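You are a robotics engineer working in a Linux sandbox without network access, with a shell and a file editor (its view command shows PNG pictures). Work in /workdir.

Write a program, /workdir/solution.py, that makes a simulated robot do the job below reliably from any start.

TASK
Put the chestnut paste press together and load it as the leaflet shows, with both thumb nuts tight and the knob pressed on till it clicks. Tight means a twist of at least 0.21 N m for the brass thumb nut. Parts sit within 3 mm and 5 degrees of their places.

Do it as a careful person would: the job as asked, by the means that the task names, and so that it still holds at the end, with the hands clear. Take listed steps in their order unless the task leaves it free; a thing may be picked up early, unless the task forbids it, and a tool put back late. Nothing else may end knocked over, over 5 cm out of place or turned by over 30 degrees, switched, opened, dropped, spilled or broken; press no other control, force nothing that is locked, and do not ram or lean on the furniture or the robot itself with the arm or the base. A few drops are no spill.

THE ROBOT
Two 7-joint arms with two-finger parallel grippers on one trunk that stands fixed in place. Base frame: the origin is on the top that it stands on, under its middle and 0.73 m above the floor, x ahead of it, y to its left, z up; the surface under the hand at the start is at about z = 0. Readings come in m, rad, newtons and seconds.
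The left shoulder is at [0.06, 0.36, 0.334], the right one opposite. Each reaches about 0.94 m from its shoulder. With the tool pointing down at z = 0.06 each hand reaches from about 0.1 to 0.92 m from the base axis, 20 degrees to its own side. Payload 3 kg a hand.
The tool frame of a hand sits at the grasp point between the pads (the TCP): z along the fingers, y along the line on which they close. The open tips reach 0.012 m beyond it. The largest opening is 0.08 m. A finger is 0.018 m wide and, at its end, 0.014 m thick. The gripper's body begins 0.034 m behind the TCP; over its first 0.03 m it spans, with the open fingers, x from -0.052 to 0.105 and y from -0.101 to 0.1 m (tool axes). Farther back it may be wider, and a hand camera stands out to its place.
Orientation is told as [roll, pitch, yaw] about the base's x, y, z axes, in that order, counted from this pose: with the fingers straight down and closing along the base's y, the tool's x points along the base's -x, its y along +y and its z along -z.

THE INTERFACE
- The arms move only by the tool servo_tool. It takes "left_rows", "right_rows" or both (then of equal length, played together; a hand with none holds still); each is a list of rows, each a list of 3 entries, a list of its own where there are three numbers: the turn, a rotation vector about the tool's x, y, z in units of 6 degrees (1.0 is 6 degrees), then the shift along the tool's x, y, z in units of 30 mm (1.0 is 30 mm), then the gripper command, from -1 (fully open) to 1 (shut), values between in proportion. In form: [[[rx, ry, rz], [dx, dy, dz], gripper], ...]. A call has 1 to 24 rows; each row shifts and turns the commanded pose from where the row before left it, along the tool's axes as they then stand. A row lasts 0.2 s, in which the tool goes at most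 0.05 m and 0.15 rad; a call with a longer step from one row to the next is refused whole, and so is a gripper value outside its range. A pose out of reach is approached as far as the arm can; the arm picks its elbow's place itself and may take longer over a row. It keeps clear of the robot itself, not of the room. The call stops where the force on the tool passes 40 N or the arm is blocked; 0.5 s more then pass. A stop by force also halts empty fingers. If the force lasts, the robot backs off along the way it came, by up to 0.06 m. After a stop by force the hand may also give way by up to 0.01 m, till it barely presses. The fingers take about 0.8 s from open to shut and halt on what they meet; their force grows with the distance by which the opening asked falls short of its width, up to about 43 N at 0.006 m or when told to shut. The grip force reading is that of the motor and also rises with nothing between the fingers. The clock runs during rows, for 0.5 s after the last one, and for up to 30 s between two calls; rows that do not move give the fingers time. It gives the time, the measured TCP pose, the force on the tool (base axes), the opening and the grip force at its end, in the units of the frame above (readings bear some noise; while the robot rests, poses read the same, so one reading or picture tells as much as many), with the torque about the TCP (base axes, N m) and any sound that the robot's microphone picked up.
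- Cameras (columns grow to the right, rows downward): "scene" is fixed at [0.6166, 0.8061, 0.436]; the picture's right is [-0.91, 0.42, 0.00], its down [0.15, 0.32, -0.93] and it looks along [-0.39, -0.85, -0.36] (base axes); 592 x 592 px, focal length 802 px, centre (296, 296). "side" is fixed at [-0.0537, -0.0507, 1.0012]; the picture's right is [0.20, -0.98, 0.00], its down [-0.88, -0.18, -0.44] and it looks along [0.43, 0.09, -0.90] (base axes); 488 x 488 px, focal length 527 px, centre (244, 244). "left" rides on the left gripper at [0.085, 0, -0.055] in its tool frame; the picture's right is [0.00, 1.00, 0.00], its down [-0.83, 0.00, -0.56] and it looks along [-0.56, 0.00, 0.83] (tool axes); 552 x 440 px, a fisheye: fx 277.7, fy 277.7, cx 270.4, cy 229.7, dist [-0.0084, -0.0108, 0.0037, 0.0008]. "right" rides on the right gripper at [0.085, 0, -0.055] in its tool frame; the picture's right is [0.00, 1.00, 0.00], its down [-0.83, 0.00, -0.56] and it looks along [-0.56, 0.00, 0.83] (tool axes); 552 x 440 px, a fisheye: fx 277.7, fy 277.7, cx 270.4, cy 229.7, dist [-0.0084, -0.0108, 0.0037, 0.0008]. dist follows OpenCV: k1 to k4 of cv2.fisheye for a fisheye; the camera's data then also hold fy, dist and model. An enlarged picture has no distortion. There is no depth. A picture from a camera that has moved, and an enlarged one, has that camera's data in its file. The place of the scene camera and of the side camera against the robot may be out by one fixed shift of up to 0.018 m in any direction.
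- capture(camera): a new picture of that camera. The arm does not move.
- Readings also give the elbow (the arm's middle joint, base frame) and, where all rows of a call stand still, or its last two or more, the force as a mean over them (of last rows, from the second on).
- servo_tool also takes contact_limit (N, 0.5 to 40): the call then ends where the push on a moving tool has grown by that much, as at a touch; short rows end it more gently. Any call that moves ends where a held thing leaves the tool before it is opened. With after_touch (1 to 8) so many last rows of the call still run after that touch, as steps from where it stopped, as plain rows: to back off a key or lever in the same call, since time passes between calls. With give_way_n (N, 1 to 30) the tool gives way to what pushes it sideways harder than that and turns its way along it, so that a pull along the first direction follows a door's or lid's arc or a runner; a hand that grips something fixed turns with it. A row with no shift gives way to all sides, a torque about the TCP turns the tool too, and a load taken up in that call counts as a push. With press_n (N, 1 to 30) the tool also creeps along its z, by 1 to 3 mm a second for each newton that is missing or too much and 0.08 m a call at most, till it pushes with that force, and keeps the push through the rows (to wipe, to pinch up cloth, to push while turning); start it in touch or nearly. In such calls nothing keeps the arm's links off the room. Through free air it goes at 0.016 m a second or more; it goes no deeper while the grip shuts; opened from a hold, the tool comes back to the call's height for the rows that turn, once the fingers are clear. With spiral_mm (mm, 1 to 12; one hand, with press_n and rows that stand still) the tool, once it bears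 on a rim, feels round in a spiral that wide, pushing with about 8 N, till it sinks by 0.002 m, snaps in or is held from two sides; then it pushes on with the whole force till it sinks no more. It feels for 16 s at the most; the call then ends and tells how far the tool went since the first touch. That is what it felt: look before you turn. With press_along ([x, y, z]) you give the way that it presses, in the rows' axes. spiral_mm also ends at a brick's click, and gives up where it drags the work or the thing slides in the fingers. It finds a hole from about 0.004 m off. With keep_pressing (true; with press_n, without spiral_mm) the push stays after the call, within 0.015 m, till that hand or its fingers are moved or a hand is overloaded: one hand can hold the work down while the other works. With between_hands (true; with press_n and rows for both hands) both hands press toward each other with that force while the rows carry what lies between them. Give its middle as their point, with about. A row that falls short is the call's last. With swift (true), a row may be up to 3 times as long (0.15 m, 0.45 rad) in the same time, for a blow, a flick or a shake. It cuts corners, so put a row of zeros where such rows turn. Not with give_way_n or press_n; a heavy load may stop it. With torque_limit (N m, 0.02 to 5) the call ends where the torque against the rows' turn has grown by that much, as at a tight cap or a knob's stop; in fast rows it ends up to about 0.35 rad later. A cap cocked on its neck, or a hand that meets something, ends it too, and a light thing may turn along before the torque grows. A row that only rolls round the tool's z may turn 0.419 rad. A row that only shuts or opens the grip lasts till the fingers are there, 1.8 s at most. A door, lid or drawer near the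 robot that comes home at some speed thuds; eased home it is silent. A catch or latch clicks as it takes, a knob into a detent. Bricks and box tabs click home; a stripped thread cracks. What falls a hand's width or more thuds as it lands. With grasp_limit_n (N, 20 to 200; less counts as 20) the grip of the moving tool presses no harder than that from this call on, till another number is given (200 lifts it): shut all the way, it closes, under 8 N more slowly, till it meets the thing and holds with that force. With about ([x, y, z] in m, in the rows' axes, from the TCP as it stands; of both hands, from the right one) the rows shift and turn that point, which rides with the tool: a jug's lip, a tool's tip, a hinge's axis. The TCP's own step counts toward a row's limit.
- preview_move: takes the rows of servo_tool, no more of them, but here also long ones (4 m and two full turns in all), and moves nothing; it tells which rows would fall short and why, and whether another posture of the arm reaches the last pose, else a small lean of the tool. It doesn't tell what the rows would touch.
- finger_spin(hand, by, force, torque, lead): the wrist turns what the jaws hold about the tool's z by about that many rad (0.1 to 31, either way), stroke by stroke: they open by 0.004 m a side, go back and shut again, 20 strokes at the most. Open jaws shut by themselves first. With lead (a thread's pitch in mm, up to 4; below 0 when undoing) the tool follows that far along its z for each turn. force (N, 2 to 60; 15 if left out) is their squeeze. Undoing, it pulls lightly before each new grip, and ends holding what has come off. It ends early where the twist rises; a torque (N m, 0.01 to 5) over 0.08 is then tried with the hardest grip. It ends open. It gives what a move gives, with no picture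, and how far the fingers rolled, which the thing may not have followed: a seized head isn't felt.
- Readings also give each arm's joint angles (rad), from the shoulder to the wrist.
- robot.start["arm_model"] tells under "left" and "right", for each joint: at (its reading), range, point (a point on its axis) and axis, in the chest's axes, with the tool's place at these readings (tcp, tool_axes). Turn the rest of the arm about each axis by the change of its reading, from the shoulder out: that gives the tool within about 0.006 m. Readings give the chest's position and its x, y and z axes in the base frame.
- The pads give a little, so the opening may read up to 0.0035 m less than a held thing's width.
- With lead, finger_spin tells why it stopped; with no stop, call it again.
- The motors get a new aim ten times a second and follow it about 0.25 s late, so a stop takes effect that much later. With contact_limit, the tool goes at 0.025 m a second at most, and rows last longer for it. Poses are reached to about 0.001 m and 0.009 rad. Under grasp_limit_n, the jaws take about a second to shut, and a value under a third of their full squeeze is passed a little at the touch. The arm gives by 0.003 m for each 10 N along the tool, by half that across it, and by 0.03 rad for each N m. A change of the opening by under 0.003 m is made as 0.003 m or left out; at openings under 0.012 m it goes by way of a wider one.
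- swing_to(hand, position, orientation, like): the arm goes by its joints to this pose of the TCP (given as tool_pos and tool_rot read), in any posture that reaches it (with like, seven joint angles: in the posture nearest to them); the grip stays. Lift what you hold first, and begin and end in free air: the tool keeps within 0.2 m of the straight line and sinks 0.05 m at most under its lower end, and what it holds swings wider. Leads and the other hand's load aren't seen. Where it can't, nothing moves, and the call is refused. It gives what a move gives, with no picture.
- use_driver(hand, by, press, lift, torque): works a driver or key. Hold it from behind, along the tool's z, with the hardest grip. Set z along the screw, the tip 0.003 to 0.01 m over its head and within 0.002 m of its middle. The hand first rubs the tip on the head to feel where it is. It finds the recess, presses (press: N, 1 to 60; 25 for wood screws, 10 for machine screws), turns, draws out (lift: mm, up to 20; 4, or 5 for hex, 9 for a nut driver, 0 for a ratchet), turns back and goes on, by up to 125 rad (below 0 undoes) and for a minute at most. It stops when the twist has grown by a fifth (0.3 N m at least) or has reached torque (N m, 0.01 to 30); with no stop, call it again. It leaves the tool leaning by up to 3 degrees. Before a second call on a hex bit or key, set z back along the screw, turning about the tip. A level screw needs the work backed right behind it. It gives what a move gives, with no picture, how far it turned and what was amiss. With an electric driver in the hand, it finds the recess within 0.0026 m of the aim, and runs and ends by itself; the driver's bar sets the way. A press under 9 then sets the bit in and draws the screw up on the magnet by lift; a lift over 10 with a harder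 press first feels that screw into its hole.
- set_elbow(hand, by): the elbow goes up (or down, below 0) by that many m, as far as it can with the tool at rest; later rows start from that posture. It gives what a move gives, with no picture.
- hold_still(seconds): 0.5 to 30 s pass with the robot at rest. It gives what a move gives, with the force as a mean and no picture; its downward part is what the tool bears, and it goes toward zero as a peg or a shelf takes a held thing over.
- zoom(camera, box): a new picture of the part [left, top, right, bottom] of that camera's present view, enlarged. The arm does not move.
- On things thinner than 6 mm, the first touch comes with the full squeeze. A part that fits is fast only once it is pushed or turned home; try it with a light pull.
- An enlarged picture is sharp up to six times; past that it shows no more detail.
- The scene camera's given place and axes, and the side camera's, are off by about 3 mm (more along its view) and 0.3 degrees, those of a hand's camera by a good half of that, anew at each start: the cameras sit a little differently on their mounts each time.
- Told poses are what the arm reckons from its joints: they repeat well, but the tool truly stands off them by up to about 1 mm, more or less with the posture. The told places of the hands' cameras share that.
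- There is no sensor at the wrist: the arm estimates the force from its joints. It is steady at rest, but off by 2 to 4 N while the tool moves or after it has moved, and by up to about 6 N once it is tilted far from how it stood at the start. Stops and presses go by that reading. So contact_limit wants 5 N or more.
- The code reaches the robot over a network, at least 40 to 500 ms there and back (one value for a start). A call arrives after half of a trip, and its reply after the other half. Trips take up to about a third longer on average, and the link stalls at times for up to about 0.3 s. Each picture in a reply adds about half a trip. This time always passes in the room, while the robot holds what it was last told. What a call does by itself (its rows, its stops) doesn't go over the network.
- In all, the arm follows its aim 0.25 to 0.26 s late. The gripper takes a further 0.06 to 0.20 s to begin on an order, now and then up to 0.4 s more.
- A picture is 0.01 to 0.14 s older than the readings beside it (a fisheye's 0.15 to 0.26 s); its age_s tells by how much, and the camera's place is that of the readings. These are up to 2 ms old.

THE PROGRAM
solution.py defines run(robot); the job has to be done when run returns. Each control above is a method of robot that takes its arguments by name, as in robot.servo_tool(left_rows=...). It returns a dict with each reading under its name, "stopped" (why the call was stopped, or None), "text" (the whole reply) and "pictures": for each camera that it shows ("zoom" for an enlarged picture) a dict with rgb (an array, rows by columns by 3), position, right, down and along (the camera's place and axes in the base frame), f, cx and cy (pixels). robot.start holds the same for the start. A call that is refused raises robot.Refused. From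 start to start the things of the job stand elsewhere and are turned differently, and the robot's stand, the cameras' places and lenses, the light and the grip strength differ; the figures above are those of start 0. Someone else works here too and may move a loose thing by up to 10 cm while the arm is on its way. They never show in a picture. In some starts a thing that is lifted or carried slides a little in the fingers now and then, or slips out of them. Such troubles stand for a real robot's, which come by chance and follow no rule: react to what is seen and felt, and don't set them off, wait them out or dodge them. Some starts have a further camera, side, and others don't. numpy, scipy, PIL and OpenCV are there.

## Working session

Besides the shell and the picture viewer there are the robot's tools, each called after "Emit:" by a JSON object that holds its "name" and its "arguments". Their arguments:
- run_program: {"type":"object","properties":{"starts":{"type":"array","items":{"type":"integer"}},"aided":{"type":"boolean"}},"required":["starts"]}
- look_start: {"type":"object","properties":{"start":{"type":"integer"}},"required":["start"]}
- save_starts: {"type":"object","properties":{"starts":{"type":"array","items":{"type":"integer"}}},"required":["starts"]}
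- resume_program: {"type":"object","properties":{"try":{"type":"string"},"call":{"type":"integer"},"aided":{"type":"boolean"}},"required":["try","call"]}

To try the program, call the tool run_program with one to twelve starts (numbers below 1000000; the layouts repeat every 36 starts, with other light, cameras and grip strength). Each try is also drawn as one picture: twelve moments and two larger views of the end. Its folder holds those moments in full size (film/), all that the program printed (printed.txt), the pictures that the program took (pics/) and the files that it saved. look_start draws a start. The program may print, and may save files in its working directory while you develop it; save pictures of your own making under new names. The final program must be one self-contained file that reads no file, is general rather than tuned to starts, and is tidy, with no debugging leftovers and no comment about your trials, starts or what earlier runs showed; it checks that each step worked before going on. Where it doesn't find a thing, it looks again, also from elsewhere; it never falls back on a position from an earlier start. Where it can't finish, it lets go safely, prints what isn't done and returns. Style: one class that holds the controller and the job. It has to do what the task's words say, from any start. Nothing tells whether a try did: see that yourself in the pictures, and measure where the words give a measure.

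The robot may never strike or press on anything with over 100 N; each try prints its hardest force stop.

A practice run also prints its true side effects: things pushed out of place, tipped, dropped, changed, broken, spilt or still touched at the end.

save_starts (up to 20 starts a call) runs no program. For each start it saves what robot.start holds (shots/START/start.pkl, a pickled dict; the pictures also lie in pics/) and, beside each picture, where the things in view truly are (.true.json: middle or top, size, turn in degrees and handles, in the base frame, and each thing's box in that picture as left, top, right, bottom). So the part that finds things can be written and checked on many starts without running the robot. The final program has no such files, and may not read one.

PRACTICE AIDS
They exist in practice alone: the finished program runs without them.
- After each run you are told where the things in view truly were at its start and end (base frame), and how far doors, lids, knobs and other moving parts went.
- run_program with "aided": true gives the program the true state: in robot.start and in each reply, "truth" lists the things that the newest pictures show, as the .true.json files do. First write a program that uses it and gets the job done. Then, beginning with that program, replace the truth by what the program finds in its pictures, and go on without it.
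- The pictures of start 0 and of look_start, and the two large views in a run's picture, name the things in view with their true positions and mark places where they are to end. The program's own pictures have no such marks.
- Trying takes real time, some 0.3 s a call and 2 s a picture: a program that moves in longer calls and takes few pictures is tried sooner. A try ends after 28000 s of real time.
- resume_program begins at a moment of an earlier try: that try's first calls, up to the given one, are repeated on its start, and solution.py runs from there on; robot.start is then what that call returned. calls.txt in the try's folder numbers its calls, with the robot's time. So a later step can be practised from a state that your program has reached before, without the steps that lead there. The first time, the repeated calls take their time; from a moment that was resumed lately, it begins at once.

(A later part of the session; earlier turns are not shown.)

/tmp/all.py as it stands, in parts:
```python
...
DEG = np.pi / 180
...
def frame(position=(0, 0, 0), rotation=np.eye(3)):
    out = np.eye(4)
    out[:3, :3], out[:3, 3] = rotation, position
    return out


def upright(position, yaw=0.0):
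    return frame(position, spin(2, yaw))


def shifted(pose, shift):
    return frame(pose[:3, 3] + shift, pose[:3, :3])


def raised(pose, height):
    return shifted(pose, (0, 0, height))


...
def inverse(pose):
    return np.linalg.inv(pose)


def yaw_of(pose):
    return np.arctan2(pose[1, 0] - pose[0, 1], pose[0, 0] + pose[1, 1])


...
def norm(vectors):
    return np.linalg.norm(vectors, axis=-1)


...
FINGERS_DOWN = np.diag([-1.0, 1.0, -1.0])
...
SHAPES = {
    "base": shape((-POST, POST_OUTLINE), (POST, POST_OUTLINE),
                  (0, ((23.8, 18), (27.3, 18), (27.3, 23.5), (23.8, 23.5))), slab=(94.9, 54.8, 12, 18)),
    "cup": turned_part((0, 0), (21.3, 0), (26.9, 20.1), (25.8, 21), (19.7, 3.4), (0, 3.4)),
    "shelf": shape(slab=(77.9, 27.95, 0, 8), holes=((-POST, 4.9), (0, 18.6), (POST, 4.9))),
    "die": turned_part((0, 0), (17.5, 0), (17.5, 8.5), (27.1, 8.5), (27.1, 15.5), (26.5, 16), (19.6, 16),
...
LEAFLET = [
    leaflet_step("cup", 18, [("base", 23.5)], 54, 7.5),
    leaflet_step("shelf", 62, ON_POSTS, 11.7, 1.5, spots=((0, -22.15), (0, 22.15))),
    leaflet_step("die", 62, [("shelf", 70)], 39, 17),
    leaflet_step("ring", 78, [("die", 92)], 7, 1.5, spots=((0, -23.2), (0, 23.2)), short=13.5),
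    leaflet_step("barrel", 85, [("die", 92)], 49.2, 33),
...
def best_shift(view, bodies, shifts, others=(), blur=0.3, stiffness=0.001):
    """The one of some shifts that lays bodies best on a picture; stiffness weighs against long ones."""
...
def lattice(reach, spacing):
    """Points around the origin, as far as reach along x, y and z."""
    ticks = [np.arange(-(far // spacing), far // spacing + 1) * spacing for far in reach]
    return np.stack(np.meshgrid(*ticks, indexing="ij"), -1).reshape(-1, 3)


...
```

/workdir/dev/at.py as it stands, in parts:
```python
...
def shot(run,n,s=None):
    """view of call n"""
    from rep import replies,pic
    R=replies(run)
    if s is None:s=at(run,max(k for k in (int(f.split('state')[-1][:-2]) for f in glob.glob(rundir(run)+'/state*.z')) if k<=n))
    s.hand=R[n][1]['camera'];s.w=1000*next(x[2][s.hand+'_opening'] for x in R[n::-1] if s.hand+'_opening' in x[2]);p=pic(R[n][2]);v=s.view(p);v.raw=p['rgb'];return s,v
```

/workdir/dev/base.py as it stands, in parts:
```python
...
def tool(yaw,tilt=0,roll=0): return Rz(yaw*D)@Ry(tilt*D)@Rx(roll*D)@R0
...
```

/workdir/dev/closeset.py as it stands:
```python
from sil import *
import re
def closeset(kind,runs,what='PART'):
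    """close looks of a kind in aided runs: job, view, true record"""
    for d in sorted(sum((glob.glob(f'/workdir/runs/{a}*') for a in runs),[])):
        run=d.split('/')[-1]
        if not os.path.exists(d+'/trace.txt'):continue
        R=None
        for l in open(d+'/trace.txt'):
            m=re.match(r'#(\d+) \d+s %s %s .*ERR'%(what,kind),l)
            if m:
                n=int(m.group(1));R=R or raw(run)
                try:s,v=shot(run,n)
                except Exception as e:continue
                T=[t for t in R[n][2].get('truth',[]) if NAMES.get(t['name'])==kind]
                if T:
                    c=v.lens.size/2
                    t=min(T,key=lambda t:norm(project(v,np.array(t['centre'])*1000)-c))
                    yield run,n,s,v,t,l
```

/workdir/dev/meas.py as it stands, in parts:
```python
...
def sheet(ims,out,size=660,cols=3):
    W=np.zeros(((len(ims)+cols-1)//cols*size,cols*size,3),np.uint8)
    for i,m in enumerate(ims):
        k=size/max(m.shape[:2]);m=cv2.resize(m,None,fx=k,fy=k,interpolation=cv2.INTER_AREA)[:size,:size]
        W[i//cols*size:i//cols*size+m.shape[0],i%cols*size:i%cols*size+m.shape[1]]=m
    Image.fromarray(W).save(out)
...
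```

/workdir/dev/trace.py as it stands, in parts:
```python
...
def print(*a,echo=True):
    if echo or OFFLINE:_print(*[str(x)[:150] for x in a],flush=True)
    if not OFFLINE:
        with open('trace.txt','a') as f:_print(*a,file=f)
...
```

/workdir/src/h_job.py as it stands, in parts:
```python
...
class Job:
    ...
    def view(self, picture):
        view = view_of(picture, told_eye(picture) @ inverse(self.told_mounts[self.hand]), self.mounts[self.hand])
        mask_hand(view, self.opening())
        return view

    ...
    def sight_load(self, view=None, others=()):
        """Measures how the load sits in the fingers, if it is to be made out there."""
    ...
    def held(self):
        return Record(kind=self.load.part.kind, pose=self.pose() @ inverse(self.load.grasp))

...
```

```bash
cd /workdir && cat dev/sil.py | head -50; cat dev/rep.py; sed -n 1,200p src/c_parts.py | grep -n "sleeve" ; grep -n "LOAD sleeve\|SEAT sleeve\|PRESS\|===== sleeve" runs/057_start55/trace.txt | awk -F'#' '{split($2,a," "); if (a[1]>530 && a[1]<720) print}' | cut -c1-210
```

```text
from fallset import *
def crisp(views,b,reach=.4):
    tot=cnt=0
    for v in views:
        e=edges_shown(v,b)
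        if len(e):
            _,off,tr=offsets_to_picture(v,e,reach);tot+=tr.sum();cnt+=len(e)
    return tot/(cnt+5)
def silh(views,b):
    num=den=0
    for v in views:
        if not in_sight(v,bounds(b,3)).all():continue
        tint_match(v,b.kind,np.zeros((1,3)));M=v.matches[b.kind]
        cover=np.zeros_like(v.open)
        for _,_,r,lo,hi in SHAPES[b.kind].tubes:
            cv2.fillConvexPoly(cover,cv2.convexHull(np.round(16*project(v,apply(b.pose,np.vstack([circle(r,lo),circle(r,hi)])))).astype(np.int32)),1,shift=4)
        near=np.zeros_like(cover);cv2.fillConvexPoly(near,cv2.convexHull(project(v,mid(b)+lattice((1,1,1),1)*(SHAPES[b.kind].radius+3)).astype(np.int32)),1)
        num+=(M*cover).sum();den+=np.maximum(M*near,cover).sum()
    return num/(den+1)
import pickle,glob,cv2,numpy as np
from PIL import Image
def rundir(run):return sorted(glob.glob(f'/workdir/runs/{run}*'))[0]
def replies(run,refused=False):
    """index = call number; pictures get 'file'"""
    d=rundir(run);f=open(d+'/replies.pkl','rb');out=[]
    while True:
        try:out.append(pickle.load(f))
        except EOFError:break
    fs=[x for x in sorted(glob.glob(d+'/pics/*.png'),key=lambda x:int(x.split('/')[-1].split('_')[0])) if '/000_' not in x]
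    for n,k,r in out[1:]:
        if isinstance(r,dict):
            for p in r['pictures'].values():p['file']=fs.pop(0)
    for k,p in out[0][2]['pictures'].items():p['file']=f'{d}/pics/000_{k}.png'
    return out if refused else [x for x in out if not isinstance(x[2],str)]
def pic(r):
    p=dict(next(iter(r['pictures'].values())));p['rgb']=np.array(Image.open(p['file']).convert('RGB'));return p
def state(run,n):
    import zlib;return {k:v for k,v in pickle.loads(zlib.decompress(open(f'{rundir(run)}/state{n}.z','rb').read()))[1].items() if k!='held'}
80:    "sleeve": turned_part((4.6, 0), (8.5, 0), (9, 0.5), (9, 81.5), (8.5, 82), (5.45, 82), (4.6, 81.15)),
123:    leaflet_step("sleeve", 70, ON_POSTS, 18, 71, at=-POST),
124:    leaflet_step("sleeve", 70, ON_POSTS, 18, 71, at=POST),
134:              "piston": [(62, 12), (45, 12), (28, 12)], "sleeve": [(68, 18), (45, 18)], "bush": [(13, 30)],
193:    ends = [pose, turned_over(kind, pose)] if kind in ("barrel", "paste", "sleeve") and on_side(pose) else [pose]
518:#531 871s PRESS 3 moved [-0.4  0.6  0.6] 0.0 sup 0.75 ERR barrel [-0.8 -0.5 -0.8] lean 0.1/0 REL [-0.2  0.1 -0.2]
530:#542 885s rss 476 ===== sleeve
551:#561 911s LOAD sleeve change [-11.2  -1.    7.4] [0.  0.1 0. ] sup 0.61 ERR sleeve [-12.4  -1.9  -7.5] lean 0.4/0 | prior sleeve [-1.2 -0.9 -0. ] lean 0.3/0
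552:#561 911s PRESS 8 moved [ 0.3 -1.6 -0.9] -0.0 sup 0.74 ERR base [-1.2  0.9 -0.9] lean 0.5/0 dyaw 0.4 REL [-11.2  -2.8   6.5]
555:#564 914s LOAD sleeve change [-0.3 -0.2 -0.3] [-0.   0.7 -0. ] sup 0.38 ERR sleeve [-11.9  -1.2  -6.8] lean 0.6/0 | prior sleeve [-12.1  -1.1  -7.1] lean 0.2/0
556:#564 914s PRESS 3 moved [0.2 0.5 0.3] -0.2 sup 0.50 ERR base [-0.7  1.  -0.6] lean 0.4/0 dyaw 0.1 REL [-11.2  -2.2   6.2]
568:#576 929s LOAD sleeve change [ 2.4 -0.  -2.8] [-0.6  0.6 -0. ] sup 0.49 ERR sleeve [-9.7 -0.3 -4.8] lean 0.7/2 | prior sleeve [-12.5  -0.7  -7.6] lean 0.2/2
569:#576 929s PRESS 3 moved [-0.3  0.5  0.2] 0.1 sup 0.42 ERR base [-0.5  0.5 -0.4] lean 0.3/0 dyaw 0.3 REL [-9.2 -0.8  4.4]
584:#591 948s LOAD sleeve change [ 0.7  0.  -1. ] [-0.1  0.4  0. ] sup 0.54 ERR sleeve [-9.1 -0.1 -3.9] lean 0.4/2 | prior sleeve [-10.1  -0.2  -4.8] lean 0.2/2
585:#591 948s PRESS 3 moved [-0.1  0.3  0.2] 0.2 sup 0.49 ERR base [-0.3  0.3 -0.2] lean 0.3/0 dyaw 0.4 REL [-8.8 -0.4  3.6]
601:#607 973s SEAT sleeve NONE
638:#665 1066s rss 622 ===== sleeve
645:#672 1104s SEAT sleeve NONE
671:#696 1134s LOAD sleeve change [-10.7  -0.4   6.7] [ 0.4 -0.1  0. ] sup 0.61 ERR sleeve [-11.5  -1.2  -7. ] lean 0.4/1 | prior sleeve [-0.7 -0.5 -0.3] lean 0.3/1
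672:#696 1134s PRESS 8 moved [ 0.7 -1.6 -0. ] 0.0 sup 0.70 ERR base [-1.6  0.4 -1. ] lean 0.4/0 dyaw 0.4 REL [-9.9 -1.6  6. ]
675:#699 1138s LOAD sleeve change [-0.5 -0.1  0. ] [ 0.1  0.5 -0. ] sup 0.40 ERR sleeve [-11.4  -1.4  -7.3] lean 0.8/0 | prior sleeve [-11.3  -1.2  -7.2] lean 0.4/0
676:#699 1138s PRESS 3 moved [-0.2  0.5  0. ] -0.1 sup 0.42 ERR base [-1.3 -0.  -1. ] lean 0.4/0 dyaw 0.3 REL [-10.1  -1.3   6.3]
688:#711 1155s LOAD sleeve change [-0.  -0.4 -0.1] [-0.  -0.4  0. ] sup 0.37 ERR sleeve [-13.9  -1.5  -7.2] lean 0.6/3 | prior sleeve [-13.6  -1.1  -7.3] lean 0.3/3
689:#711 1155s PRESS 3 moved [-0.1  0.4  0.1] -0.0 sup 0.32 ERR base [-1.1 -0.3 -0.8] lean 0.4/0 dyaw 0.2 REL [-12.8  -1.2   6.4]
```

```bash
cd /workdir && grep -n "def press_in" -A32 src/f_find.py; cat dev/slides.py; cat dev/replay.py | head -40
```

```text
179:def press_in(view, press, reach, others=()):
180-    """A press as one close picture shows it: the whole within reach of where it was, and each part
181-    within the play of its seat."""
182-    kept = moved_press(press, press[0].pose)
183-    shift = best_shift(view, kept, lattice((reach, reach, 0), reach / 8), others, reach / 12)
184-    slid = moved_press(press, shifted(press[0].pose, shift))
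185-    for whole in (kept, slid):
186-        fit([view], [group(whole, PRESS_SPREAD)], others, reaches=(1.2, 0.9, 0.6, 0.45))
187-    seen = slid if support(view, slid, others) > 1.1 * support(view, kept, others) + 0.02 else kept
188-    for part in seen[:0:-1]:
189-        part.pose = shifted(part.pose, best_shift(view, [part], SEAT_PLAY, [*seen, *others], 0.2, 1))
190-    plays = [group([part], play_of(part.kind)) for part in seen[1:]]
191-    fit([view], [group(seen, PRESS_SPREAD), *plays], others, reaches=(0.6, 0.45, 0.3, 0.25, 0.2, 0.2))
192-    return seen
193-
194-
195-def play_of(kind):
196-    lean = 1.5 if kind in ("paste", "piston", "knob") else 0
197-    return 0.5, 0.5, 0.4, lean, lean, 0.3 if SHAPES[kind].slab else 0
198-
199-
200-def table_mask(view):
201-    _, greenness, warmth = view.tints.transpose(2, 0, 1)
202-    mask = (abs(greenness) < 0.035) & (abs(warmth) < 0.22) & (view.rgb.max(2) < 220) & (view.open > 0)
203-    return cv2.morphologyEx(mask.astype(np.uint8), cv2.MORPH_OPEN, np.ones((5, 5), np.uint8))
204-
205-
206-def carved_heights(views):
207-    """How high things may be at most: where a picture shows the table, all in front of it is free."""
208-    heights = np.full(MAP_SIZE, TALLEST, np.float32)
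209-    masks = [table_mask(view) for view in views]
210-    for z in (0, 8, 16, 25, 35, 50, 65, 80, 100, 125, 150, 180, 220):
211-        for view, mask in zip(views, masks):
import re,glob,sys,numpy as np
for f in sorted(glob.glob('/workdir/runs/0[3-9]*/trace.txt')+glob.glob('/workdir/runs/031*/printed.txt')):
    if len(sys.argv)>1 and f.split('/')[3][:3]<sys.argv[1]:continue
    o=[]
    for l in open(f):
        m=re.search(r'LOAD (\w+) change \[([^\]]*)\] \[([^\]]*)\]',l)
        if m:
            d=np.array(m[2].split(),float);r=np.array(m[3].split(),float)
            if np.linalg.norm(d)>2.2 or np.linalg.norm(r)>2.5:o.append(f"{m[1]} {d} {r}")
    if o:print(f.split('/')[3],'; '.join(o))
# re-run the press vision on recorded pictures
from plantest3 import *
import re
from rep import replies,pic
for run in sys.argv[1:]:
    R=replies(run);S=sorted(int(f.split('state')[-1][:-2]) for f in glob.glob(rundir(run)+'/state*.z'));out=[];out2=[];cur=None;t0=time.time();cnt=0
    for l in open(rundir(run)+'/trace.txt'):
        m=re.match(r'#(\d+) \S+ (SEAT|PRESS) (\w+)',l)
        if not m:continue
        n=int(m[1]);k=max(x for x in S if x<n)
        if k!=cur:s=at(run,k);cur=k;once=True
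        s.hand=R[n][1]['camera'];s.w=1000*next(x[2][s.hand+'_opening'] for x in R[n::-1] if s.hand+'_opening' in x[2]);v=s.view(pic(R[n][2]));s.look_at=lambda p:v;s.pose=lambda:v.tool;step=s.to_do[0];cnt+=1
        def true(kind,c):
            T=[np.array(t['centre'])*1000 for t in R[n][2]['truth'] if NAMES.get(t['name'])==kind]
            return min(T,key=lambda t:norm(t-c)) if T else np.full(3,np.nan)
        def err(b):c=apply(b.pose,(0,0,SHAPES[b.kind].height/2));return c-true(b.kind,c)
        if m[2]=='PRESS':
            c=true(step.kind,v.tool[:3,3]);yaw=yaw_of(v.tool@frame(rotation=FINGERS_DOWN))
            if np.isnan(c[0]):continue
            s.load=Record(part=Record(kind=step.kind),step=step,opening=s.w,grasp=inverse(upright(c-(0,0,SHAPES[step.kind].height/2+.8),yaw))@v.tool);s.check_load=lambda:0
            try:s.sight_press(np.zeros((1,3)),int(m[3]))
            except RuntimeError as e:out.append(str(e));continue
            if m[3]=='3' and once:
                once=False;g=next(p for p in s.press if p.kind==step.gates[0][0]);e=err(Record(kind=step.kind,pose=v.tool@inverse(s.load.grasp)))-err(g)
                old=re.search(r'REL \[([^\]]*)',l);old=norm((v.tool[:3,:3]@np.array(old[1].split(),float))[:2]) if old else np.nan
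                out.append(f"{step.kind[:4]} {old:.1f}>{norm(e[:2]):.1f}")
        else:
            p=s.sight_seat(step);out2.append(f"{step.kind[:4]} "+('NONE' if not p else '%.2f/%.1f/%.0f'%(p.support,norm((err(p)-err(s.press[0]))[:2]),p.pose[2,3]-step.seat-s.press[0].pose[2,3])))
    print(run,'%.1fs'%((time.time()-t0)/cnt),' '.join(out),'\n   ',' '.join(out2),flush=True)
```

```bash
cd /workdir && grep -n "def draw" -A14 dev/*.py | head -50; grep -n "def sheet" -A10 dev/*.py | head -20; sed -n 584,645p runs/057_start55/trace.txt | grep -v "swing_straight\|survey" | cut -c1-230
```

```text
dev/lib.py:23:def draw(view,bodies,others=(),k=2,colour=(255,0,255)):
dev/lib.py-24-    im=cv2.resize(view.raw,None,fx=k,fy=k,interpolation=cv2.INTER_CUBIC)
dev/lib.py-25-    for b in bodies:
dev/lib.py-26-        e=edges_shown(view,b,[*bodies,*others])
dev/lib.py-27-        if len(e):
dev/lib.py-28-            for q in project(view,e[:,:3]):cv2.circle(im,tuple(np.round(((q+.5)*k-.5)*16).astype(int).tolist()),int(10*k),colour,-1,cv2.LINE_AA,4)
dev/lib.py-29-    return im
dev/lib.py-30-def sheet(ims,size=550,cols=3,out='/workdir/pics/a.png',tags=None):
dev/lib.py-31-    W=np.zeros(((len(ims)+cols-1)//cols*size,cols*size,3),np.uint8)
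dev/lib.py-32-    for i,m in enumerate(ims):
dev/lib.py-33-        k=size/max(m.shape[:2]);m=cv2.resize(m,None,fx=k,fy=k,interpolation=cv2.INTER_AREA)[:size,:size].copy()
dev/lib.py-34-        if tags:cv2.putText(m,str(tags[i]),(4,14),0,.5,(255,255,0),1)
dev/lib.py-35-        W[i//cols*size:i//cols*size+m.shape[0],i%cols*size:i%cols*size+m.shape[1]]=m
dev/lib.py-36-    Image.fromarray(W).save(out)
dev/lib.py-37-def closeups(runs=('012','013','016','022')):
--
dev/m3.py:4:def drawbox(im,pic,p,R,lo,hi,col,k=2,Rl=np.eye(3),pl=np.zeros(3)):
dev/m3.py-5-    C=np.array(list(itertools.product(*zip(lo,hi))))/1000@Rl.T+pl
dev/m3.py-6-    u=project(pic,C@R.T+p)*k
dev/m3.py-7-    for i in range(8):
dev/m3.py-8-        for b in(1,2,4):
dev/m3.py-9-            if not i&b: cv2.line(im,tuple(u[i].astype(int)),tuple(u[i|b].astype(int)),col,1,cv2.LINE_AA)
dev/m3.py-10-ims=[]
dev/m3.py-11-for n,yaw in((5,-25),(11,65),(18,155)):
dev/m3.py-12-    pic=a(n);im=cv2.resize(pic['rgb'],None,fx=2,fy=2);p=np.array([.38,-.2,.08])+[-.0105,.002,.001];R=tool(yaw)
dev/m3.py-13-    drawbox(im,pic,p,R,(-22,-101,-65),(22,100,-34),(255,0,0))
dev/m3.py-14-    drawbox(im,pic,p,R,(-31,-101,-100),(31,100,-65),(255,0,0))
dev/m3.py-15-    drawbox(im,pic,p,R,(-52,-16,-78),(-28,16,-38),(0,255,0))
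dev/m3.py-16-    drawbox(im,pic,p,R,(-13,-13,-26),(13,13,0),(0,255,255),Rl=Ry(-34.2*D),pl=CAMP)
dev/m3.py-17-    drawbox(im,pic,p,R,(-33,-90,-135),(33,-40,-105),(0,0,255))
dev/m3.py-18-    drawbox(im,pic,p,R,(-44,-44,-150),(44,44,-105),(255,0,255))
dev/lib.py:30:def sheet(ims,size=550,cols=3,out='/workdir/pics/a.png',tags=None):
dev/lib.py-31-    W=np.zeros(((len(ims)+cols-1)//cols*size,cols*size,3),np.uint8)
dev/lib.py-32-    for i,m in enumerate(ims):
dev/lib.py-33-        k=size/max(m.shape[:2]);m=cv2.resize(m,None,fx=k,fy=k,interpolation=cv2.INTER_AREA)[:size,:size].copy()
dev/lib.py-34-        if tags:cv2.putText(m,str(tags[i]),(4,14),0,.5,(255,255,0),1)
dev/lib.py-35-        W[i//cols*size:i//cols*size+m.shape[0],i%cols*size:i%cols*size+m.shape[1]]=m
dev/lib.py-36-    Image.fromarray(W).save(out)
dev/lib.py-37-def closeups(runs=('012','013','016','022')):
dev/lib.py-38-    M=mounts(survey(0)[0])
dev/lib.py-39-    for run in runs:
dev/lib.py-40-        for tag,h,p,s,tr in pickle.load(open(f'/workdir/runs/{run}_start0/shots.pkl','rb')):
--
dev/meas.py:92:def sheet(ims,out,size=660,cols=3):
dev/meas.py-93-    W=np.zeros(((len(ims)+cols-1)//cols*size,cols*size,3),np.uint8)
dev/meas.py-94-    for i,m in enumerate(ims):
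dev/meas.py-95-        k=size/max(m.shape[:2]);m=cv2.resize(m,None,fx=k,fy=k,interpolation=cv2.INTER_AREA)[:size,:size]
dev/meas.py-96-        W[i//cols*size:i//cols*size+m.shape[0],i%cols*size:i%cols*size+m.shape[1]]=m
dev/meas.py-97-    Image.fromarray(W).save(out)
dev/meas.py-98-def L(fn):
dev/meas.py-99-    def build(p,cam):
#591 948s LOAD sleeve change [ 0.7  0.  -1. ] [-0.1  0.4  0. ] sup 0.54 ERR sleeve [-9.1 -0.1 -3.9] lean 0.4/2 | prior sleeve [-10.1  -0.2  -4.8] lean 0.2/2
#591 948s PRESS 3 moved [-0.1  0.3  0.2] 0.2 sup 0.49 ERR base [-0.3  0.3 -0.2] lean 0.3/0 dyaw 0.4 REL [-8.8 -0.4  3.6]
#592 951s   . l pass_gate<insert [279.5 -42.9 276.6] u=189.4 w=16.0 F [ 1.7 -0.1  1.4]   
#593 952s   . l pass_gate<insert [279.5 -43.  271.5] u=184.3 w=16.0 F [0.2 0.9 1.5]   
#594 953s   . l pass_gate<insert [279.5 -42.7 269. ] u=181.8 w=16.0 F [0.7 0.4 3.2]   
#595 954s   . l pass_gate<insert [279.5 -43.  265.9] u=178.7 w=16.0 F [ 2.4 -2.   1.8]   
#596 956s   . l lower_to<pass_gate [279.8 -42.7 260.8] u=173.6 w=16.0 F [ 2.3 -0.6  3.6]  STOP  the force on the tool changed by as much as was asked; the  
#597 957s   . l pass_gate<insert [279.8 -42.3 270. ] u=182.8 w=16.0 F [1.7 0.1 0.7]   
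#598 958s   . l pass_gate<insert [281.3 -41.9 268.5] u=181.3 w=16.0 F [0.8 0.3 0.2]   
#599 959s   . l pass_gate<insert [281.2 -41.9 267.2] u=180.1 w=16.0 F [ 0.5 -0.1  0.4]   
#600 961s   . l lower_to<pass_gate [282.8 -41.3 257.6] u=170.5 w=16.0 F [ 0.3  1.5 -1.2]   
#601 962s   . l slide_home<insert [282.8 -41.3 257.9] u=170.8 w=16.0 F [ 0.3  1.5 -1.1]   
#602 967s   . l lower_to<slide_home [284.2 -38.5 162.2] u=75.1 w=16.0 F [4.5 5.3 2.5]   
#603 968s   . l lower_to<slide_home [283.9 -38.3 156.7] u=69.6 w=16.0 F [3.2 5.9 2.7]   
#604 970s   . l grip<let_go [283.9 -38.3 156.4]  w=25.9 F [-0.1  0.5  0.9]   
#605 971s   . l let_go<fit_in [282.7 -40.4 171.5]  w=25.9 F [ 0.9 -1.  -0.9]   
#606 973s   . l fit_in [282.5 -39.7 216.3]  w=25.9 F [ 2.1 -0.7  2.4]   
#607 973s SEAT sleeve NONE
#608 976s   . l rise<inspect [281.9 -40.5 277.5]  w=25.9 F [ 1.2  0.1 -0.6]   
sleeve: it is not to be seen in its place
#609 976s   . l grip<free_hand [281.9 -40.6 277.3]  w=34.0 F [ 1.4 -0.3 -0.4]   
#665 1066s SURVEY cpu 80 base [277.4  13.9] 89 bar(252,317):0.73 bush(445,-378):0.90 nut(299,-413):0.78 nut(253,-335):0.74 knob(406,-240):0.75 sleeve(414,181):0.69 sleeve(27,261):0.33
#665 1066s rss 622 ===== sleeve
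#666 1098s   . l grip<search_seat [430.9  30.8 366.1]  w=47.5 F [2.2 0.2 0.5]   
#668 1101s   . l hover<search_seat [276.7 -47.7 350.9]  w=47.5 F [2.8 0.4 1.9]   
#669 1101s   . hover ok l [276.6 -48.1 213. ] 0.7 [ 1.1 -0.3  0.   2.3  0.   1.1 -0.8] [ 1.1 -0.1  0.   2.5  0.   0.7 -0.8]
#670 1103s   . l go_down<search_seat [276.7 -48.1 236.5]  w=47.5 F [1.3 1.  2.6]   
#671 1104s   . l go_down<search_seat [276.7 -48.5 213.4]  w=47.5 F [2.9 0.2 2.2]   
#672 1104s SEAT sleeve NONE
```

```bash
cd /workdir && dev/py <<'EOF'
from closeset import *
ims=[]
for n in (561,564,607,672,696,699):
    s,v=shot('057_start55',n);ims.append(v.raw)
sheet(ims,520,3,tags=['561','564','607','672','696','699'])
EOF
```

```text
(no output)
```

View /workdir/pics/a.png

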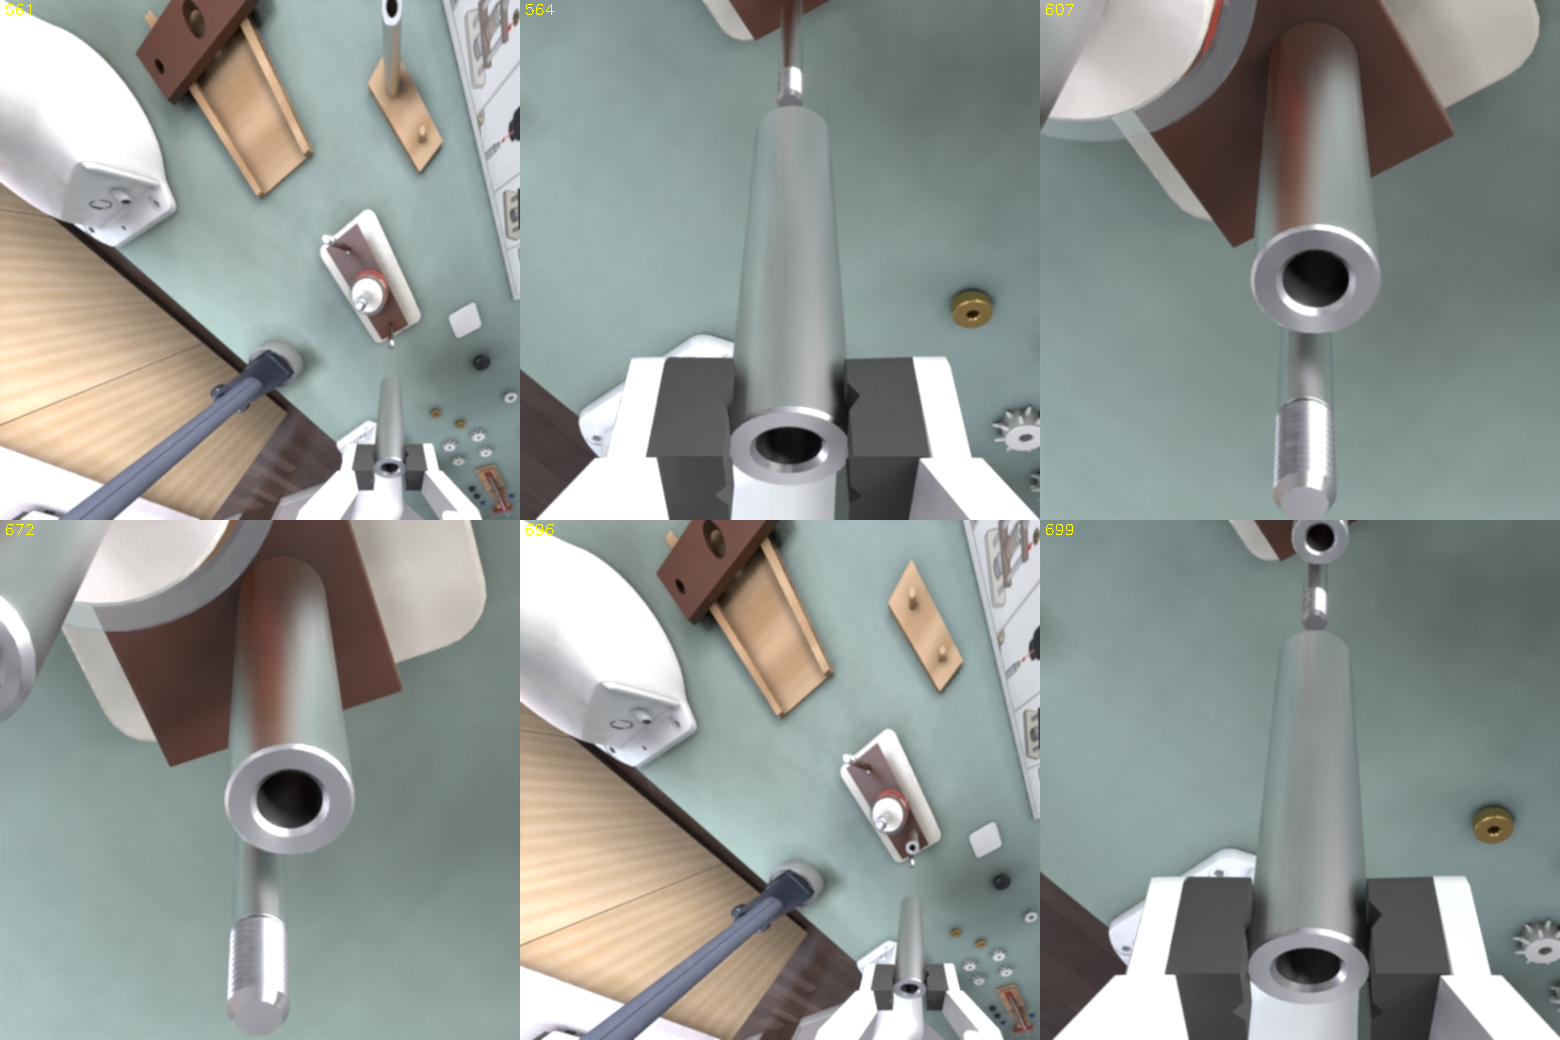

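```bash
cd /workdir && cat > dev/slides2.py <<'EOF'
import re,glob,sys,numpy as np
np.set_printoptions(suppress=True,precision=0)
N=0
for f in sorted(glob.glob('/workdir/runs/0[3-9]*/trace.txt')):
    if len(sys.argv)>1 and f.split('/')[3][:3]<sys.argv[1]:continue
    o=[]
    for l in open(f):
        m=re.search(r'#(\d+) \S+ LOAD (\w+) change \[([^\]]*)\] \[([^\]]*)\] sup (\S+) ERR \w+ \[([^\]]*)\].*prior \w+ \[([^\]]*)\]',l)
        if m:
            N+=1
            d,e,p=(np.array(m[i].split(),float) for i in (3,6,7))
            if np.linalg.norm(d)>2.5 or np.linalg.norm(e)>3.5:o.append(f"#{m[1]} {m[2]} d{d} e{np.linalg.norm(e):.0f}{'!!' if np.linalg.norm(e)>3.5 else ''} p{np.linalg.norm(p):.0f} s{m[5]}".replace('.  ',' ').replace('. ',' ').replace('.]',']'))
    if o:print(f.split('/')[3],'; '.join(o))
print(N)
EOF
python3 dev/slides2.py 040 | cut -c1-700; grep -h "SEAT.*NONE" -c runs/0[45]*/trace.txt | tr '\n' ' '; grep -l "SEAT.*NONE" runs/0[45]*/trace.txt | tr '\n' ' '
```

```text
042_start11 #127 cup d[-2 -0 2] e4!! p1 s0.65; #251 ring d[4 0 0] e2 p4 s0.82
043_start13 #54 cup d[-2 0 2] e3 p1 s0.65
044_start0 #56 cup d[-1 -0 2] e2 p0 s0.61
044_start2 #81 cup d[-0 -0 3] e2 p2 s0.52; #296 paste d[-3 -0 5] e2 p5 s0.49; #610 nut d[-2 -0 5] e2 p3 s0.66
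044_start5 #82 cup d[-2 0 3] e3 p1 s0.65; #85 cup d[-0 0 0] e4!! p4 s0.53
045_start6 #267 ring d[ 5 -0 -1] e0 p5 s0.82; #405 sleeve d[-0 -0 3] e1 p2 s0.62; #516 bar d[-2 0 4] e1 p4 s0.77
046_start12 #133 shelf d[-0 -1 5] e1 p4 s0.84; #358 paste d[-1 -0 4] e1 p3 s0.61
046_start17 #267 ring d[-3 0 1] e1 p3 s0.50
047_start16 #172 ring d[ 8 -0 -0] e1 p8 s0.22; #218 ring d[0 0 0] e4!! p4 s0.07; #238 ring d[0 0 0] e4!! p4 s0.09
047_start19 #346 die d[-1 0 6] e2 p5 s0.72; #917 nut d[-3 -0 3] e3 p1 s0.66; #942 nut d[-2 -0 4] e4!! p3 s0.44; #945 nut d[-0 -0 0] e5!! p5 s0.45
048_start39 #547 paste d[-6 0 11] e4!! p13 s0.47
048_start40 #50 cup d[-2 0 2] e3 p1 s0.67
048_start41 #581 sleeve d[-0 0 4] e1 p4 s0.45
048_start43 #55 cup d[-2 -0 2] e3 p2 s0.64
049_start15 #652 nut d[-2 0 4] e4!! p2 s0.47; #655 nut d[-0 -0 0] e5!! p5 s0.50
049_start16 #294 paste d[-4 0 1] e2 p3 s0.53
049_start42 #55 cup d[-1 -0 2] e3 p1 s0.62; #158 die d[-0 0 6] e1 p5 s0.66; #455 sleeve d[-0 0 3] e1 p2 s0.53
050_start36 #194 shelf d[0 1 5] e1 p4 s0.82
050_start37 #111 cup d[-1 -0 3] e2 p1 s0.65
050_start45 #361 ring d[0 0 0] e8!! p8 s0.15; #370 ring d[0 0 0] e7!! p7 s0.04; #422 ring d[4 0 2] e1 p5 s0.71
052_start48 #1620 knob d[-6 0 -5] e2 p7 s0.21; #1632 knob d[0 0 0] e5!! p3 s0.18; #1842 knob d[0 0 0] e4!! p6 s0.19; #1851 knob d[0 0 0] e8!! p7 s0.17
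052_start50 #467 piston d[0 0 0] e22!! p18 s0.08; #1169 sleeve d[-1 -0 2] e1 p2 s0.53
054_start52 #209 barrel d[-2 0 7] e2 p6 s0.52
054_start55 #98 cup d[ 9 -0 -7] e12!! p2 s0.43; #331 ring d[ 4 -0 6] e4!! p4 s0.44; #334 ring d[0 0 0] e5!! p5 s0.28; #344 ring d[0 0 0] e8!! p6 s0.20; #701 barrel d[-2 -0 3] e2 p2 s0.41; #1076 bar d[-0 0 6] e2 p4 s0.56; #1265 nut d[-4 0 5] e5!! p3 s0.48
054_start72 #194 ring d[ 3 -0 7] e5!! p4 s0.52; #197 ring d[0 0 0] e5!! p5 s0.29; #207 ring d[0 0 0] e5!! p5 s0.28; #408 piston d[ 2 -0 13] e13!! p26 s0.33; #566 bar d[-3 -0 8] e3 p7 s0.40
055_start38 #54 cup d[-1 0 3] e3 p1 s0.51; #377 paste d[-3 0 2] e2 p2 s0.52
055_start42 #57 cup d[-2 -0 2] e3 p1 s0.53; #263 ring d[ 5 -0 2] e0 p6 s0.67
055_start52 #453 sleeve d[ 1 -0 3] e1 p3 s0.67; #988 knob d[-3 0 3] e3 p1 s0.37
055_start55 #98 cup d[11 0 -6] e7!! p6 s0.33
056_start55 #129 cup d[-1 -0 3] e3 p1 s0.72; #231 shelf d[0 0 0] e9!! p7 s0.13; #234 shelf d[0 0 0] e9!! p7 s0.11; #244 shelf d[0 0 0] e14!! p4 s0.08
056_start73 #171 cup d[-5 0 12] e1 p13 s0.63; #337 cup d[-1 -0 9] e1 p8 s0.48
056_start75 #105 cup d[-2 -0 3] e3 p1 s0.74; #445 sleeve d[-0 -0 3] e1 p2 s0.48
056_start76 #134 shelf d[ 0 -1 5] e1 p4 s0.82
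057_start55 #64 cup d[-2 -0 2] e3 p1 s0.76; #561 sleeve d[-11 -1  7] e15!! p2 s0.61; #564 sleeve d[-0 -0 -0] e14!! p14 s0.38; #576 sleeve d[ 2 -0 -3] e11!! p15 s0.49; #591 sleeve d[ 1 0 -1] e10!! p11 s0.54; #696 sleeve d[-11 -0  7] e14!! p1 s0.61; #699 sleeve d[-0 -0 0] e14!! p13 s0.40; #711 sleeve d[-0 -0 -0] e16!! p15 s0.37; #723 sleeve d[-4 -0 2] e19!! p15 s0.42; #743 sleeve d[ 0 0 -0] e19!! p19 s0.33
057_start73 #152 die d[-1 -0 7] e2 p6 s0.74; #601 bush d[-0 0 3] e2 p1 s0.60
057_start78 #225 die d[-0 -0 5] e2 p4 s0.71; #743 nut d[ 1 -0 2] e2 p2 s0.69
1429
0 0 0 0 0 0 0 3 0 0 0 0 0 0 0 0 0 0 0 0 0 0 0 0 0 0 0 0 0 0 0 0 0 0 0 0 0 6 11 0 0 0 0 0 0 0 0 0 11 0 0 2 0 0 0 runs/044_start5/trace.txt runs/052_start50/trace.txt runs/052_start53/trace.txt runs/056_start73/trace.txt runs/057_start55/trace.txt 
```

```bash
cd /workdir && nproc && cat dev/par.sh && grep -n "class Fake" -A16 dev/plantest2.py dev/plantest.py 2>/dev/null | head -40; grep -n "best_shift(" src/*.py | cut -c1-170
```

```text
2
#!/bin/bash
export OMP_NUM_THREADS=1 OPENBLAS_NUM_THREADS=1
cd /workdir/dev; python3 $1 $2 > /tmp/a.txt 2>&1 & python3 $1 $3 > /tmp/b.txt 2>&1; wait; cat /tmp/a.txt /tmp/b.txt
dev/plantest2.py:5:class Fake(Job):
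dev/plantest2.py-6-    def __init__(s,st):
dev/plantest2.py-7-        T=layout(st);s.doubts=[];s.troubles=0;s.fresh=False;s.fallen={};s.w=80;s.shunned=[];s.way=None;s.hand='left';s.load=None;s.to_do=list(LEAFLET);s.Q={h:PARKED for h in SIDES};s.r=''
dev/plantest2.py-8-        B=[Record(kind=NAMES[t['name']],pose=tpose(t)) for t in T if t['name'] in NAMES];s.press=[b for b in B if b.kind=='base'];s.loose=[b for b in B if b.kind!='base'];s.press[0].pose=levelled(s.press[0].pose);s.unseen=None
dev/plantest2.py-9-        H=np.zeros(MAP_SIZE,np.float32);stamp(H,np.array([(x,y) for x in(710,990) for y in(-990,990)]),2000)
dev/plantest2.py-10-        L=[t for t in T if t['name']=='press leaflet'];c=np.array(L[0]['centre'])*1000 if L else np.array([590,s.press[0].pose[1,3]+30,0])
dev/plantest2.py-11-        for k in range(0,170,5):stamp(H,np.array([(x,c[1]+y) for x in(c[0]-96+k-8,900) for y in(-215,215)]),min(8+k*1.65,280))
dev/plantest2.py-12-        bare=H==0
dev/plantest2.py-13-        for b in B:
dev/plantest2.py-14-            if b.kind in('shelf','bar','sleeve'):bare&=~footprint(b,25)
dev/plantest2.py-15-        s.room=Record(heights=H,bare=bare,brink=651,holders=np.zeros(MAP_SIZE,bool))
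dev/plantest2.py-16-    def joints(s,h=None):return s.Q[h or s.hand]
dev/plantest2.py-17-    def opening(s,h=None):return s.w
dev/plantest2.py-18-    def pose(s,h=None):return forward(h or s.hand,s.joints(h))
dev/plantest2.py-19-    def swing(s,q):
dev/plantest2.py-20-        s.r+=str(len(route(s.maps(s.hand),s.hand,s.joints(),q,s.skin())) or 'X')
dev/plantest2.py-21-        s.Q[s.hand]=q;return True
src/e_vision.py:225:def best_shift(view, bodies, shifts, others=(), blur=0.3, stiffness=0.001):
src/e_vision.py:257:    pads.pose = shifted(pads.pose, best_shift(view, [pads], shifts))
src/f_find.py:153:    shifts = [best_shift(view, [Record(kind=kind, pose=pose)], lattice((8, 8, 0), 0.5), others)]
src/f_find.py:183:    shift = best_shift(view, kept, lattice((reach, reach, 0), reach / 8), others, reach / 12)
src/f_find.py:189:        part.pose = shifted(part.pose, best_shift(view, [part], SEAT_PLAY, [*seen, *others], 0.2, 1))
src/h_job.py:356:        shift = best_shift(view, [kept], lattice((12, 0, 12), 0.6) @ view.tool[:3, :3].T, others)
src/h_job.py:385:        shift = best_shift(view, [home], lattice((3, 3, 12), 0.7) + (0, 0, 13), self.press)
```

```bash
cd /workdir && dev/e <<'EOF'
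sub('E','''    """The one of some shifts that lays bodies best on a picture; stiffness weighs against long ones."""
    scores = -stiffness * norm(shifts) ** 2
''','''    """The one of some shifts that lays bodies best on a picture; stiffness, which may be given for
    each axis, weighs against long ones."""
    scores = -np.multiply(stiffness, shifts ** 2).sum(1)
''')
sub('H','''        """Measures how the load sits in the fingers, if it is to be made out there."""''','''        """Measures how the load sits in the fingers, if it is to be made out there. Loads slide down
        far more readily than sideways."""''')
sub('H','''        shift = best_shift(view, [kept], lattice((12, 0, 12), 0.6) @ view.tool[:3, :3].T, others)
        slid = Record(kind=kept.kind, pose=shifted(kept.pose, shift))
''','''        slides = lattice((12, 0, 12), 0.6) @ view.tool[:3, :3].T
        shift = best_shift(view, [kept], slides[slides[:, 2] < 6], others, stiffness=STIFF)
        slid = Record(kind=kept.kind, pose=shifted(kept.pose, shift))
''')
sub('H','''ATTEMPTS = 12
''','''ATTEMPTS = 12
STIFF = [1, 1, 0.01]
''')
EOF
cat > dev/loadstat.py <<'EOF'
# replays sight_load on recorded pictures, with true and with pretended slides
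from closeset import *
import collections
SET=eval(os.environ.get('SET','[(.001,.001,.001),(1,1,.01),(2,2,.05)]'))
for kind in sys.argv[1:]:
    E=collections.defaultdict(list);tags=[]
    for run,n,s,v,t,l in closeset(kind,['046','047','048','049','050','054','055','057'],'LOAD'):
        if t['tilt']>3:continue
        c=np.array(t['centre'])*1000
        if norm(c-v.tool[:3,3])>90:continue
        step=next(x for x in LEAFLET if x.kind==kind);s.pose=lambda:v.tool
        yaw=t['yaw']*DEG if SHAPES[kind].slab else yaw_of(v.tool@frame(rotation=FINGERS_DOWN))
        true=upright(c-(0,0,SHAPES[kind].height/2+.8),yaw)
        if not SHAPES[kind].slab and kind!='ring':true=shifted(true,-v.tool[:3,1]*((true[:3,3]-v.tool[:3,3])@v.tool[:3,1]))
        tags.append(f'{run[:3]}_{run[9:]}#{n}')
        for st in SET:
            STIFF[:]=st
            for dz in(0,6):
                s.load=Record(part=Record(kind=kind),step=step,opening=s.w,grasp=inverse(raised(true,dz))@v.tool)
                s.sight_load(v,s.press);e=(s.held().pose-true)[:3,3];E[st,dz].append((norm(e[:2]),abs(e[2])))
    for k,e in E.items():
        e=np.array(e);print(kind,k,len(e),'xy med %.1f 90%% %.1f z med %.1f 90%% %.1f'%(*np.percentile(e[:,0],(50,90)),*np.percentile(e[:,1],(50,90))),'bad',(e[:,0]>3.5).sum(),[f'{tags[i]}:{e[i,0]:.0f}' for i in np.argsort(-e[:,0])[:3] if e[i,0]>3.5],flush=True)
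EOF
sed -i '2a import os' dev/loadstat.py; time dev/par.sh loadstat.py "sleeve nut cup paste" "ring die barrel piston knob bush" | cut -c1-200
```

```text
sleeve ((0.001, 0.001, 0.001), 0) 83 xy med 0.6 90% 1.3 z med 0.4 90% 0.8 bad 6 ['057_55#561:12', '057_55#591:11', '057_55#711:10']
sleeve ((0.001, 0.001, 0.001), 6) 83 xy med 0.7 90% 6.6 z med 0.5 90% 4.7 bad 12 ['057_55#561:12', '057_55#591:11', '057_55#711:10']
sleeve ((1, 1, 0.01), 0) 83 xy med 0.6 90% 1.1 z med 0.3 90% 0.7 bad 0 []
sleeve ((1, 1, 0.01), 6) 83 xy med 0.6 90% 1.2 z med 0.4 90% 0.8 bad 0 []
sleeve ((2, 2, 0.05), 0) 83 xy med 0.6 90% 1.1 z med 0.4 90% 0.7 bad 0 []
sleeve ((2, 2, 0.05), 6) 83 xy med 0.6 90% 1.2 z med 0.4 90% 0.9 bad 0 []
nut ((0.001, 0.001, 0.001), 0) 84 xy med 0.6 90% 1.6 z med 0.6 90% 1.3 bad 0 []
nut ((0.001, 0.001, 0.001), 6) 84 xy med 1.4 90% 2.0 z med 1.0 90% 1.7 bad 0 []
nut ((1, 1, 0.01), 0) 84 xy med 0.6 90% 1.6 z med 0.6 90% 1.2 bad 0 []
nut ((1, 1, 0.01), 6) 84 xy med 1.3 90% 1.8 z med 0.9 90% 1.7 bad 0 []
nut ((2, 2, 0.05), 0) 84 xy med 0.6 90% 1.6 z med 0.6 90% 1.2 bad 0 []
nut ((2, 2, 0.05), 6) 84 xy med 1.2 90% 1.7 z med 0.9 90% 1.5 bad 0 []
cup ((0.001, 0.001, 0.001), 0) 82 xy med 0.4 90% 1.2 z med 0.3 90% 0.7 bad 0 []
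cup ((0.001, 0.001, 0.001), 6) 82 xy med 0.8 90% 2.1 z med 0.4 90% 0.9 bad 1 ['055_38#54:4']
cup ((1, 1, 0.01), 0) 82 xy med 0.4 90% 1.2 z med 0.3 90% 0.7 bad 0 []
cup ((1, 1, 0.01), 6) 82 xy med 0.6 90% 1.6 z med 0.3 90% 0.9 bad 0 []
cup ((2, 2, 0.05), 0) 82 xy med 0.4 90% 1.2 z med 0.3 90% 0.7 bad 0 []
cup ((2, 2, 0.05), 6) 82 xy med 0.6 90% 1.4 z med 0.3 90% 0.8 bad 0 []
paste ((0.001, 0.001, 0.001), 0) 49 xy med 0.3 90% 0.7 z med 0.4 90% 0.9 bad 0 []
paste ((0.001, 0.001, 0.001), 6) 49 xy med 0.7 90% 1.3 z med 0.5 90% 1.1 bad 0 []
paste ((1, 1, 0.01), 0) 49 xy med 0.3 90% 0.6 z med 0.4 90% 0.8 bad 0 []
paste ((1, 1, 0.01), 6) 49 xy med 0.6 90% 1.2 z med 0.5 90% 1.1 bad 0 []
paste ((2, 2, 0.05), 0) 49 xy med 0.3 90% 0.6 z med 0.4 90% 0.8 bad 0 []
paste ((2, 2, 0.05), 6) 49 xy med 0.6 90% 1.2 z med 0.4 90% 1.1 bad 0 []
ring ((0.001, 0.001, 0.001), 0) 58 xy med 0.6 90% 0.9 z med 0.4 90% 0.8 bad 0 []
ring ((0.001, 0.001, 0.001), 6) 58 xy med 0.6 90% 1.0 z med 0.4 90% 0.8 bad 0 []
ring ((1, 1, 0.01), 0) 58 xy med 0.6 90% 0.9 z med 0.4 90% 0.8 bad 0 []
ring ((1, 1, 0.01), 6) 58 xy med 0.6 90% 1.0 z med 0.4 90% 0.8 bad 0 []
ring ((2, 2, 0.05), 0) 58 xy med 0.6 90% 0.9 z med 0.4 90% 0.8 bad 0 []
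ring ((2, 2, 0.05), 6) 58 xy med 0.6 90% 1.0 z med 0.4 90% 0.8 bad 0 []
die ((0.001, 0.001, 0.001), 0) 77 xy med 0.6 90% 1.2 z med 0.4 90% 0.8 bad 0 []
die ((0.001, 0.001, 0.001), 6) 77 xy med 0.7 90% 1.4 z med 0.4 90% 1.0 bad 0 []
die ((1, 1, 0.01), 0) 77 xy med 0.6 90% 1.2 z med 0.4 90% 0.8 bad 0 []
die ((1, 1, 0.01), 6) 77 xy med 0.7 90% 1.3 z med 0.4 90% 0.9 bad 0 []
die ((2, 2, 0.05), 0) 77 xy med 0.6 90% 1.2 z med 0.4 90% 0.8 bad 0 []
die ((2, 2, 0.05), 6) 77 xy med 0.7 90% 1.3 z med 0.4 90% 0.9 bad 0 []
barrel ((0.001, 0.001, 0.001), 0) 54 xy med 0.8 90% 1.4 z med 0.5 90% 1.1 bad 0 []
barrel ((0.001, 0.001, 0.001), 6) 54 xy med 0.8 90% 1.6 z med 0.6 90% 1.3 bad 0 []
barrel ((1, 1, 0.01), 0) 54 xy med 0.8 90% 1.4 z med 0.5 90% 1.1 bad 0 []
barrel ((1, 1, 0.01), 6) 54 xy med 0.8 90% 1.6 z med 0.6 90% 1.3 bad 0 []
barrel ((2, 2, 0.05), 0) 54 xy med 0.8 90% 1.4 z med 0.5 90% 1.1 bad 0 []
barrel ((2, 2, 0.05), 6) 54 xy med 0.8 90% 1.5 z med 0.6 90% 1.3 bad 0 []
piston ((0.001, 0.001, 0.001), 0) 53 xy med 0.8 90% 1.2 z med 0.3 90% 0.6 bad 0 []
piston ((0.001, 0.001, 0.001), 6) 53 xy med 0.8 90% 1.3 z med 0.4 90% 0.7 bad 0 []
piston ((1, 1, 0.01), 0) 53 xy med 0.8 90% 1.2 z med 0.3 90% 0.6 bad 0 []
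piston ((1, 1, 0.01), 6) 53 xy med 0.8 90% 1.3 z med 0.4 90% 0.7 bad 0 []
piston ((2, 2, 0.05), 0) 53 xy med 0.8 90% 1.2 z med 0.3 90% 0.6 bad 0 []
piston ((2, 2, 0.05), 6) 53 xy med 0.8 90% 1.3 z med 0.4 90% 0.7 bad 0 []
knob ((0.001, 0.001, 0.001), 0) 45 xy med 0.5 90% 1.1 z med 0.3 90% 0.6 bad 0 []
knob ((0.001, 0.001, 0.001), 6) 45 xy med 0.8 90% 1.9 z med 0.4 90% 1.0 bad 0 []
knob ((1, 1, 0.01), 0) 45 xy med 0.5 90% 1.1 z med 0.3 90% 0.6 bad 0 []
knob ((1, 1, 0.01), 6) 45 xy med 0.8 90% 1.5 z med 0.4 90% 0.9 bad 0 []
knob ((2, 2, 0.05), 0) 45 xy med 0.5 90% 1.1 z med 0.3 90% 0.6 bad 0 []
knob ((2, 2, 0.05), 6) 45 xy med 0.8 90% 1.3 z med 0.4 90% 0.8 bad 0 []
bush ((0.001, 0.001, 0.001), 0) 48 xy med 0.3 90% 0.7 z med 0.3 90% 0.6 bad 0 []
bush ((0.001, 0.001, 0.001), 6) 48 xy med 0.5 90% 0.8 z med 0.4 90% 0.8 bad 0 []
bush ((1, 1, 0.01), 0) 48 xy med 0.3 90% 0.7 z med 0.3 90% 0.6 bad 0 []
bush ((1, 1, 0.01), 6) 48 xy med 0.5 90% 0.8 z med 0.4 90% 0.7 bad 0 []
bush ((2, 2, 0.05), 0) 48 xy med 0.3 90% 0.7 z med 0.3 90% 0.6 bad 0 []
bush ((2, 2, 0.05), 6) 48 xy med 0.4 90% 0.8 z med 0.3 90% 0.7 bad 0 []
real	4m28.461s
user	8m23.535s
sys	0m2.797s
```

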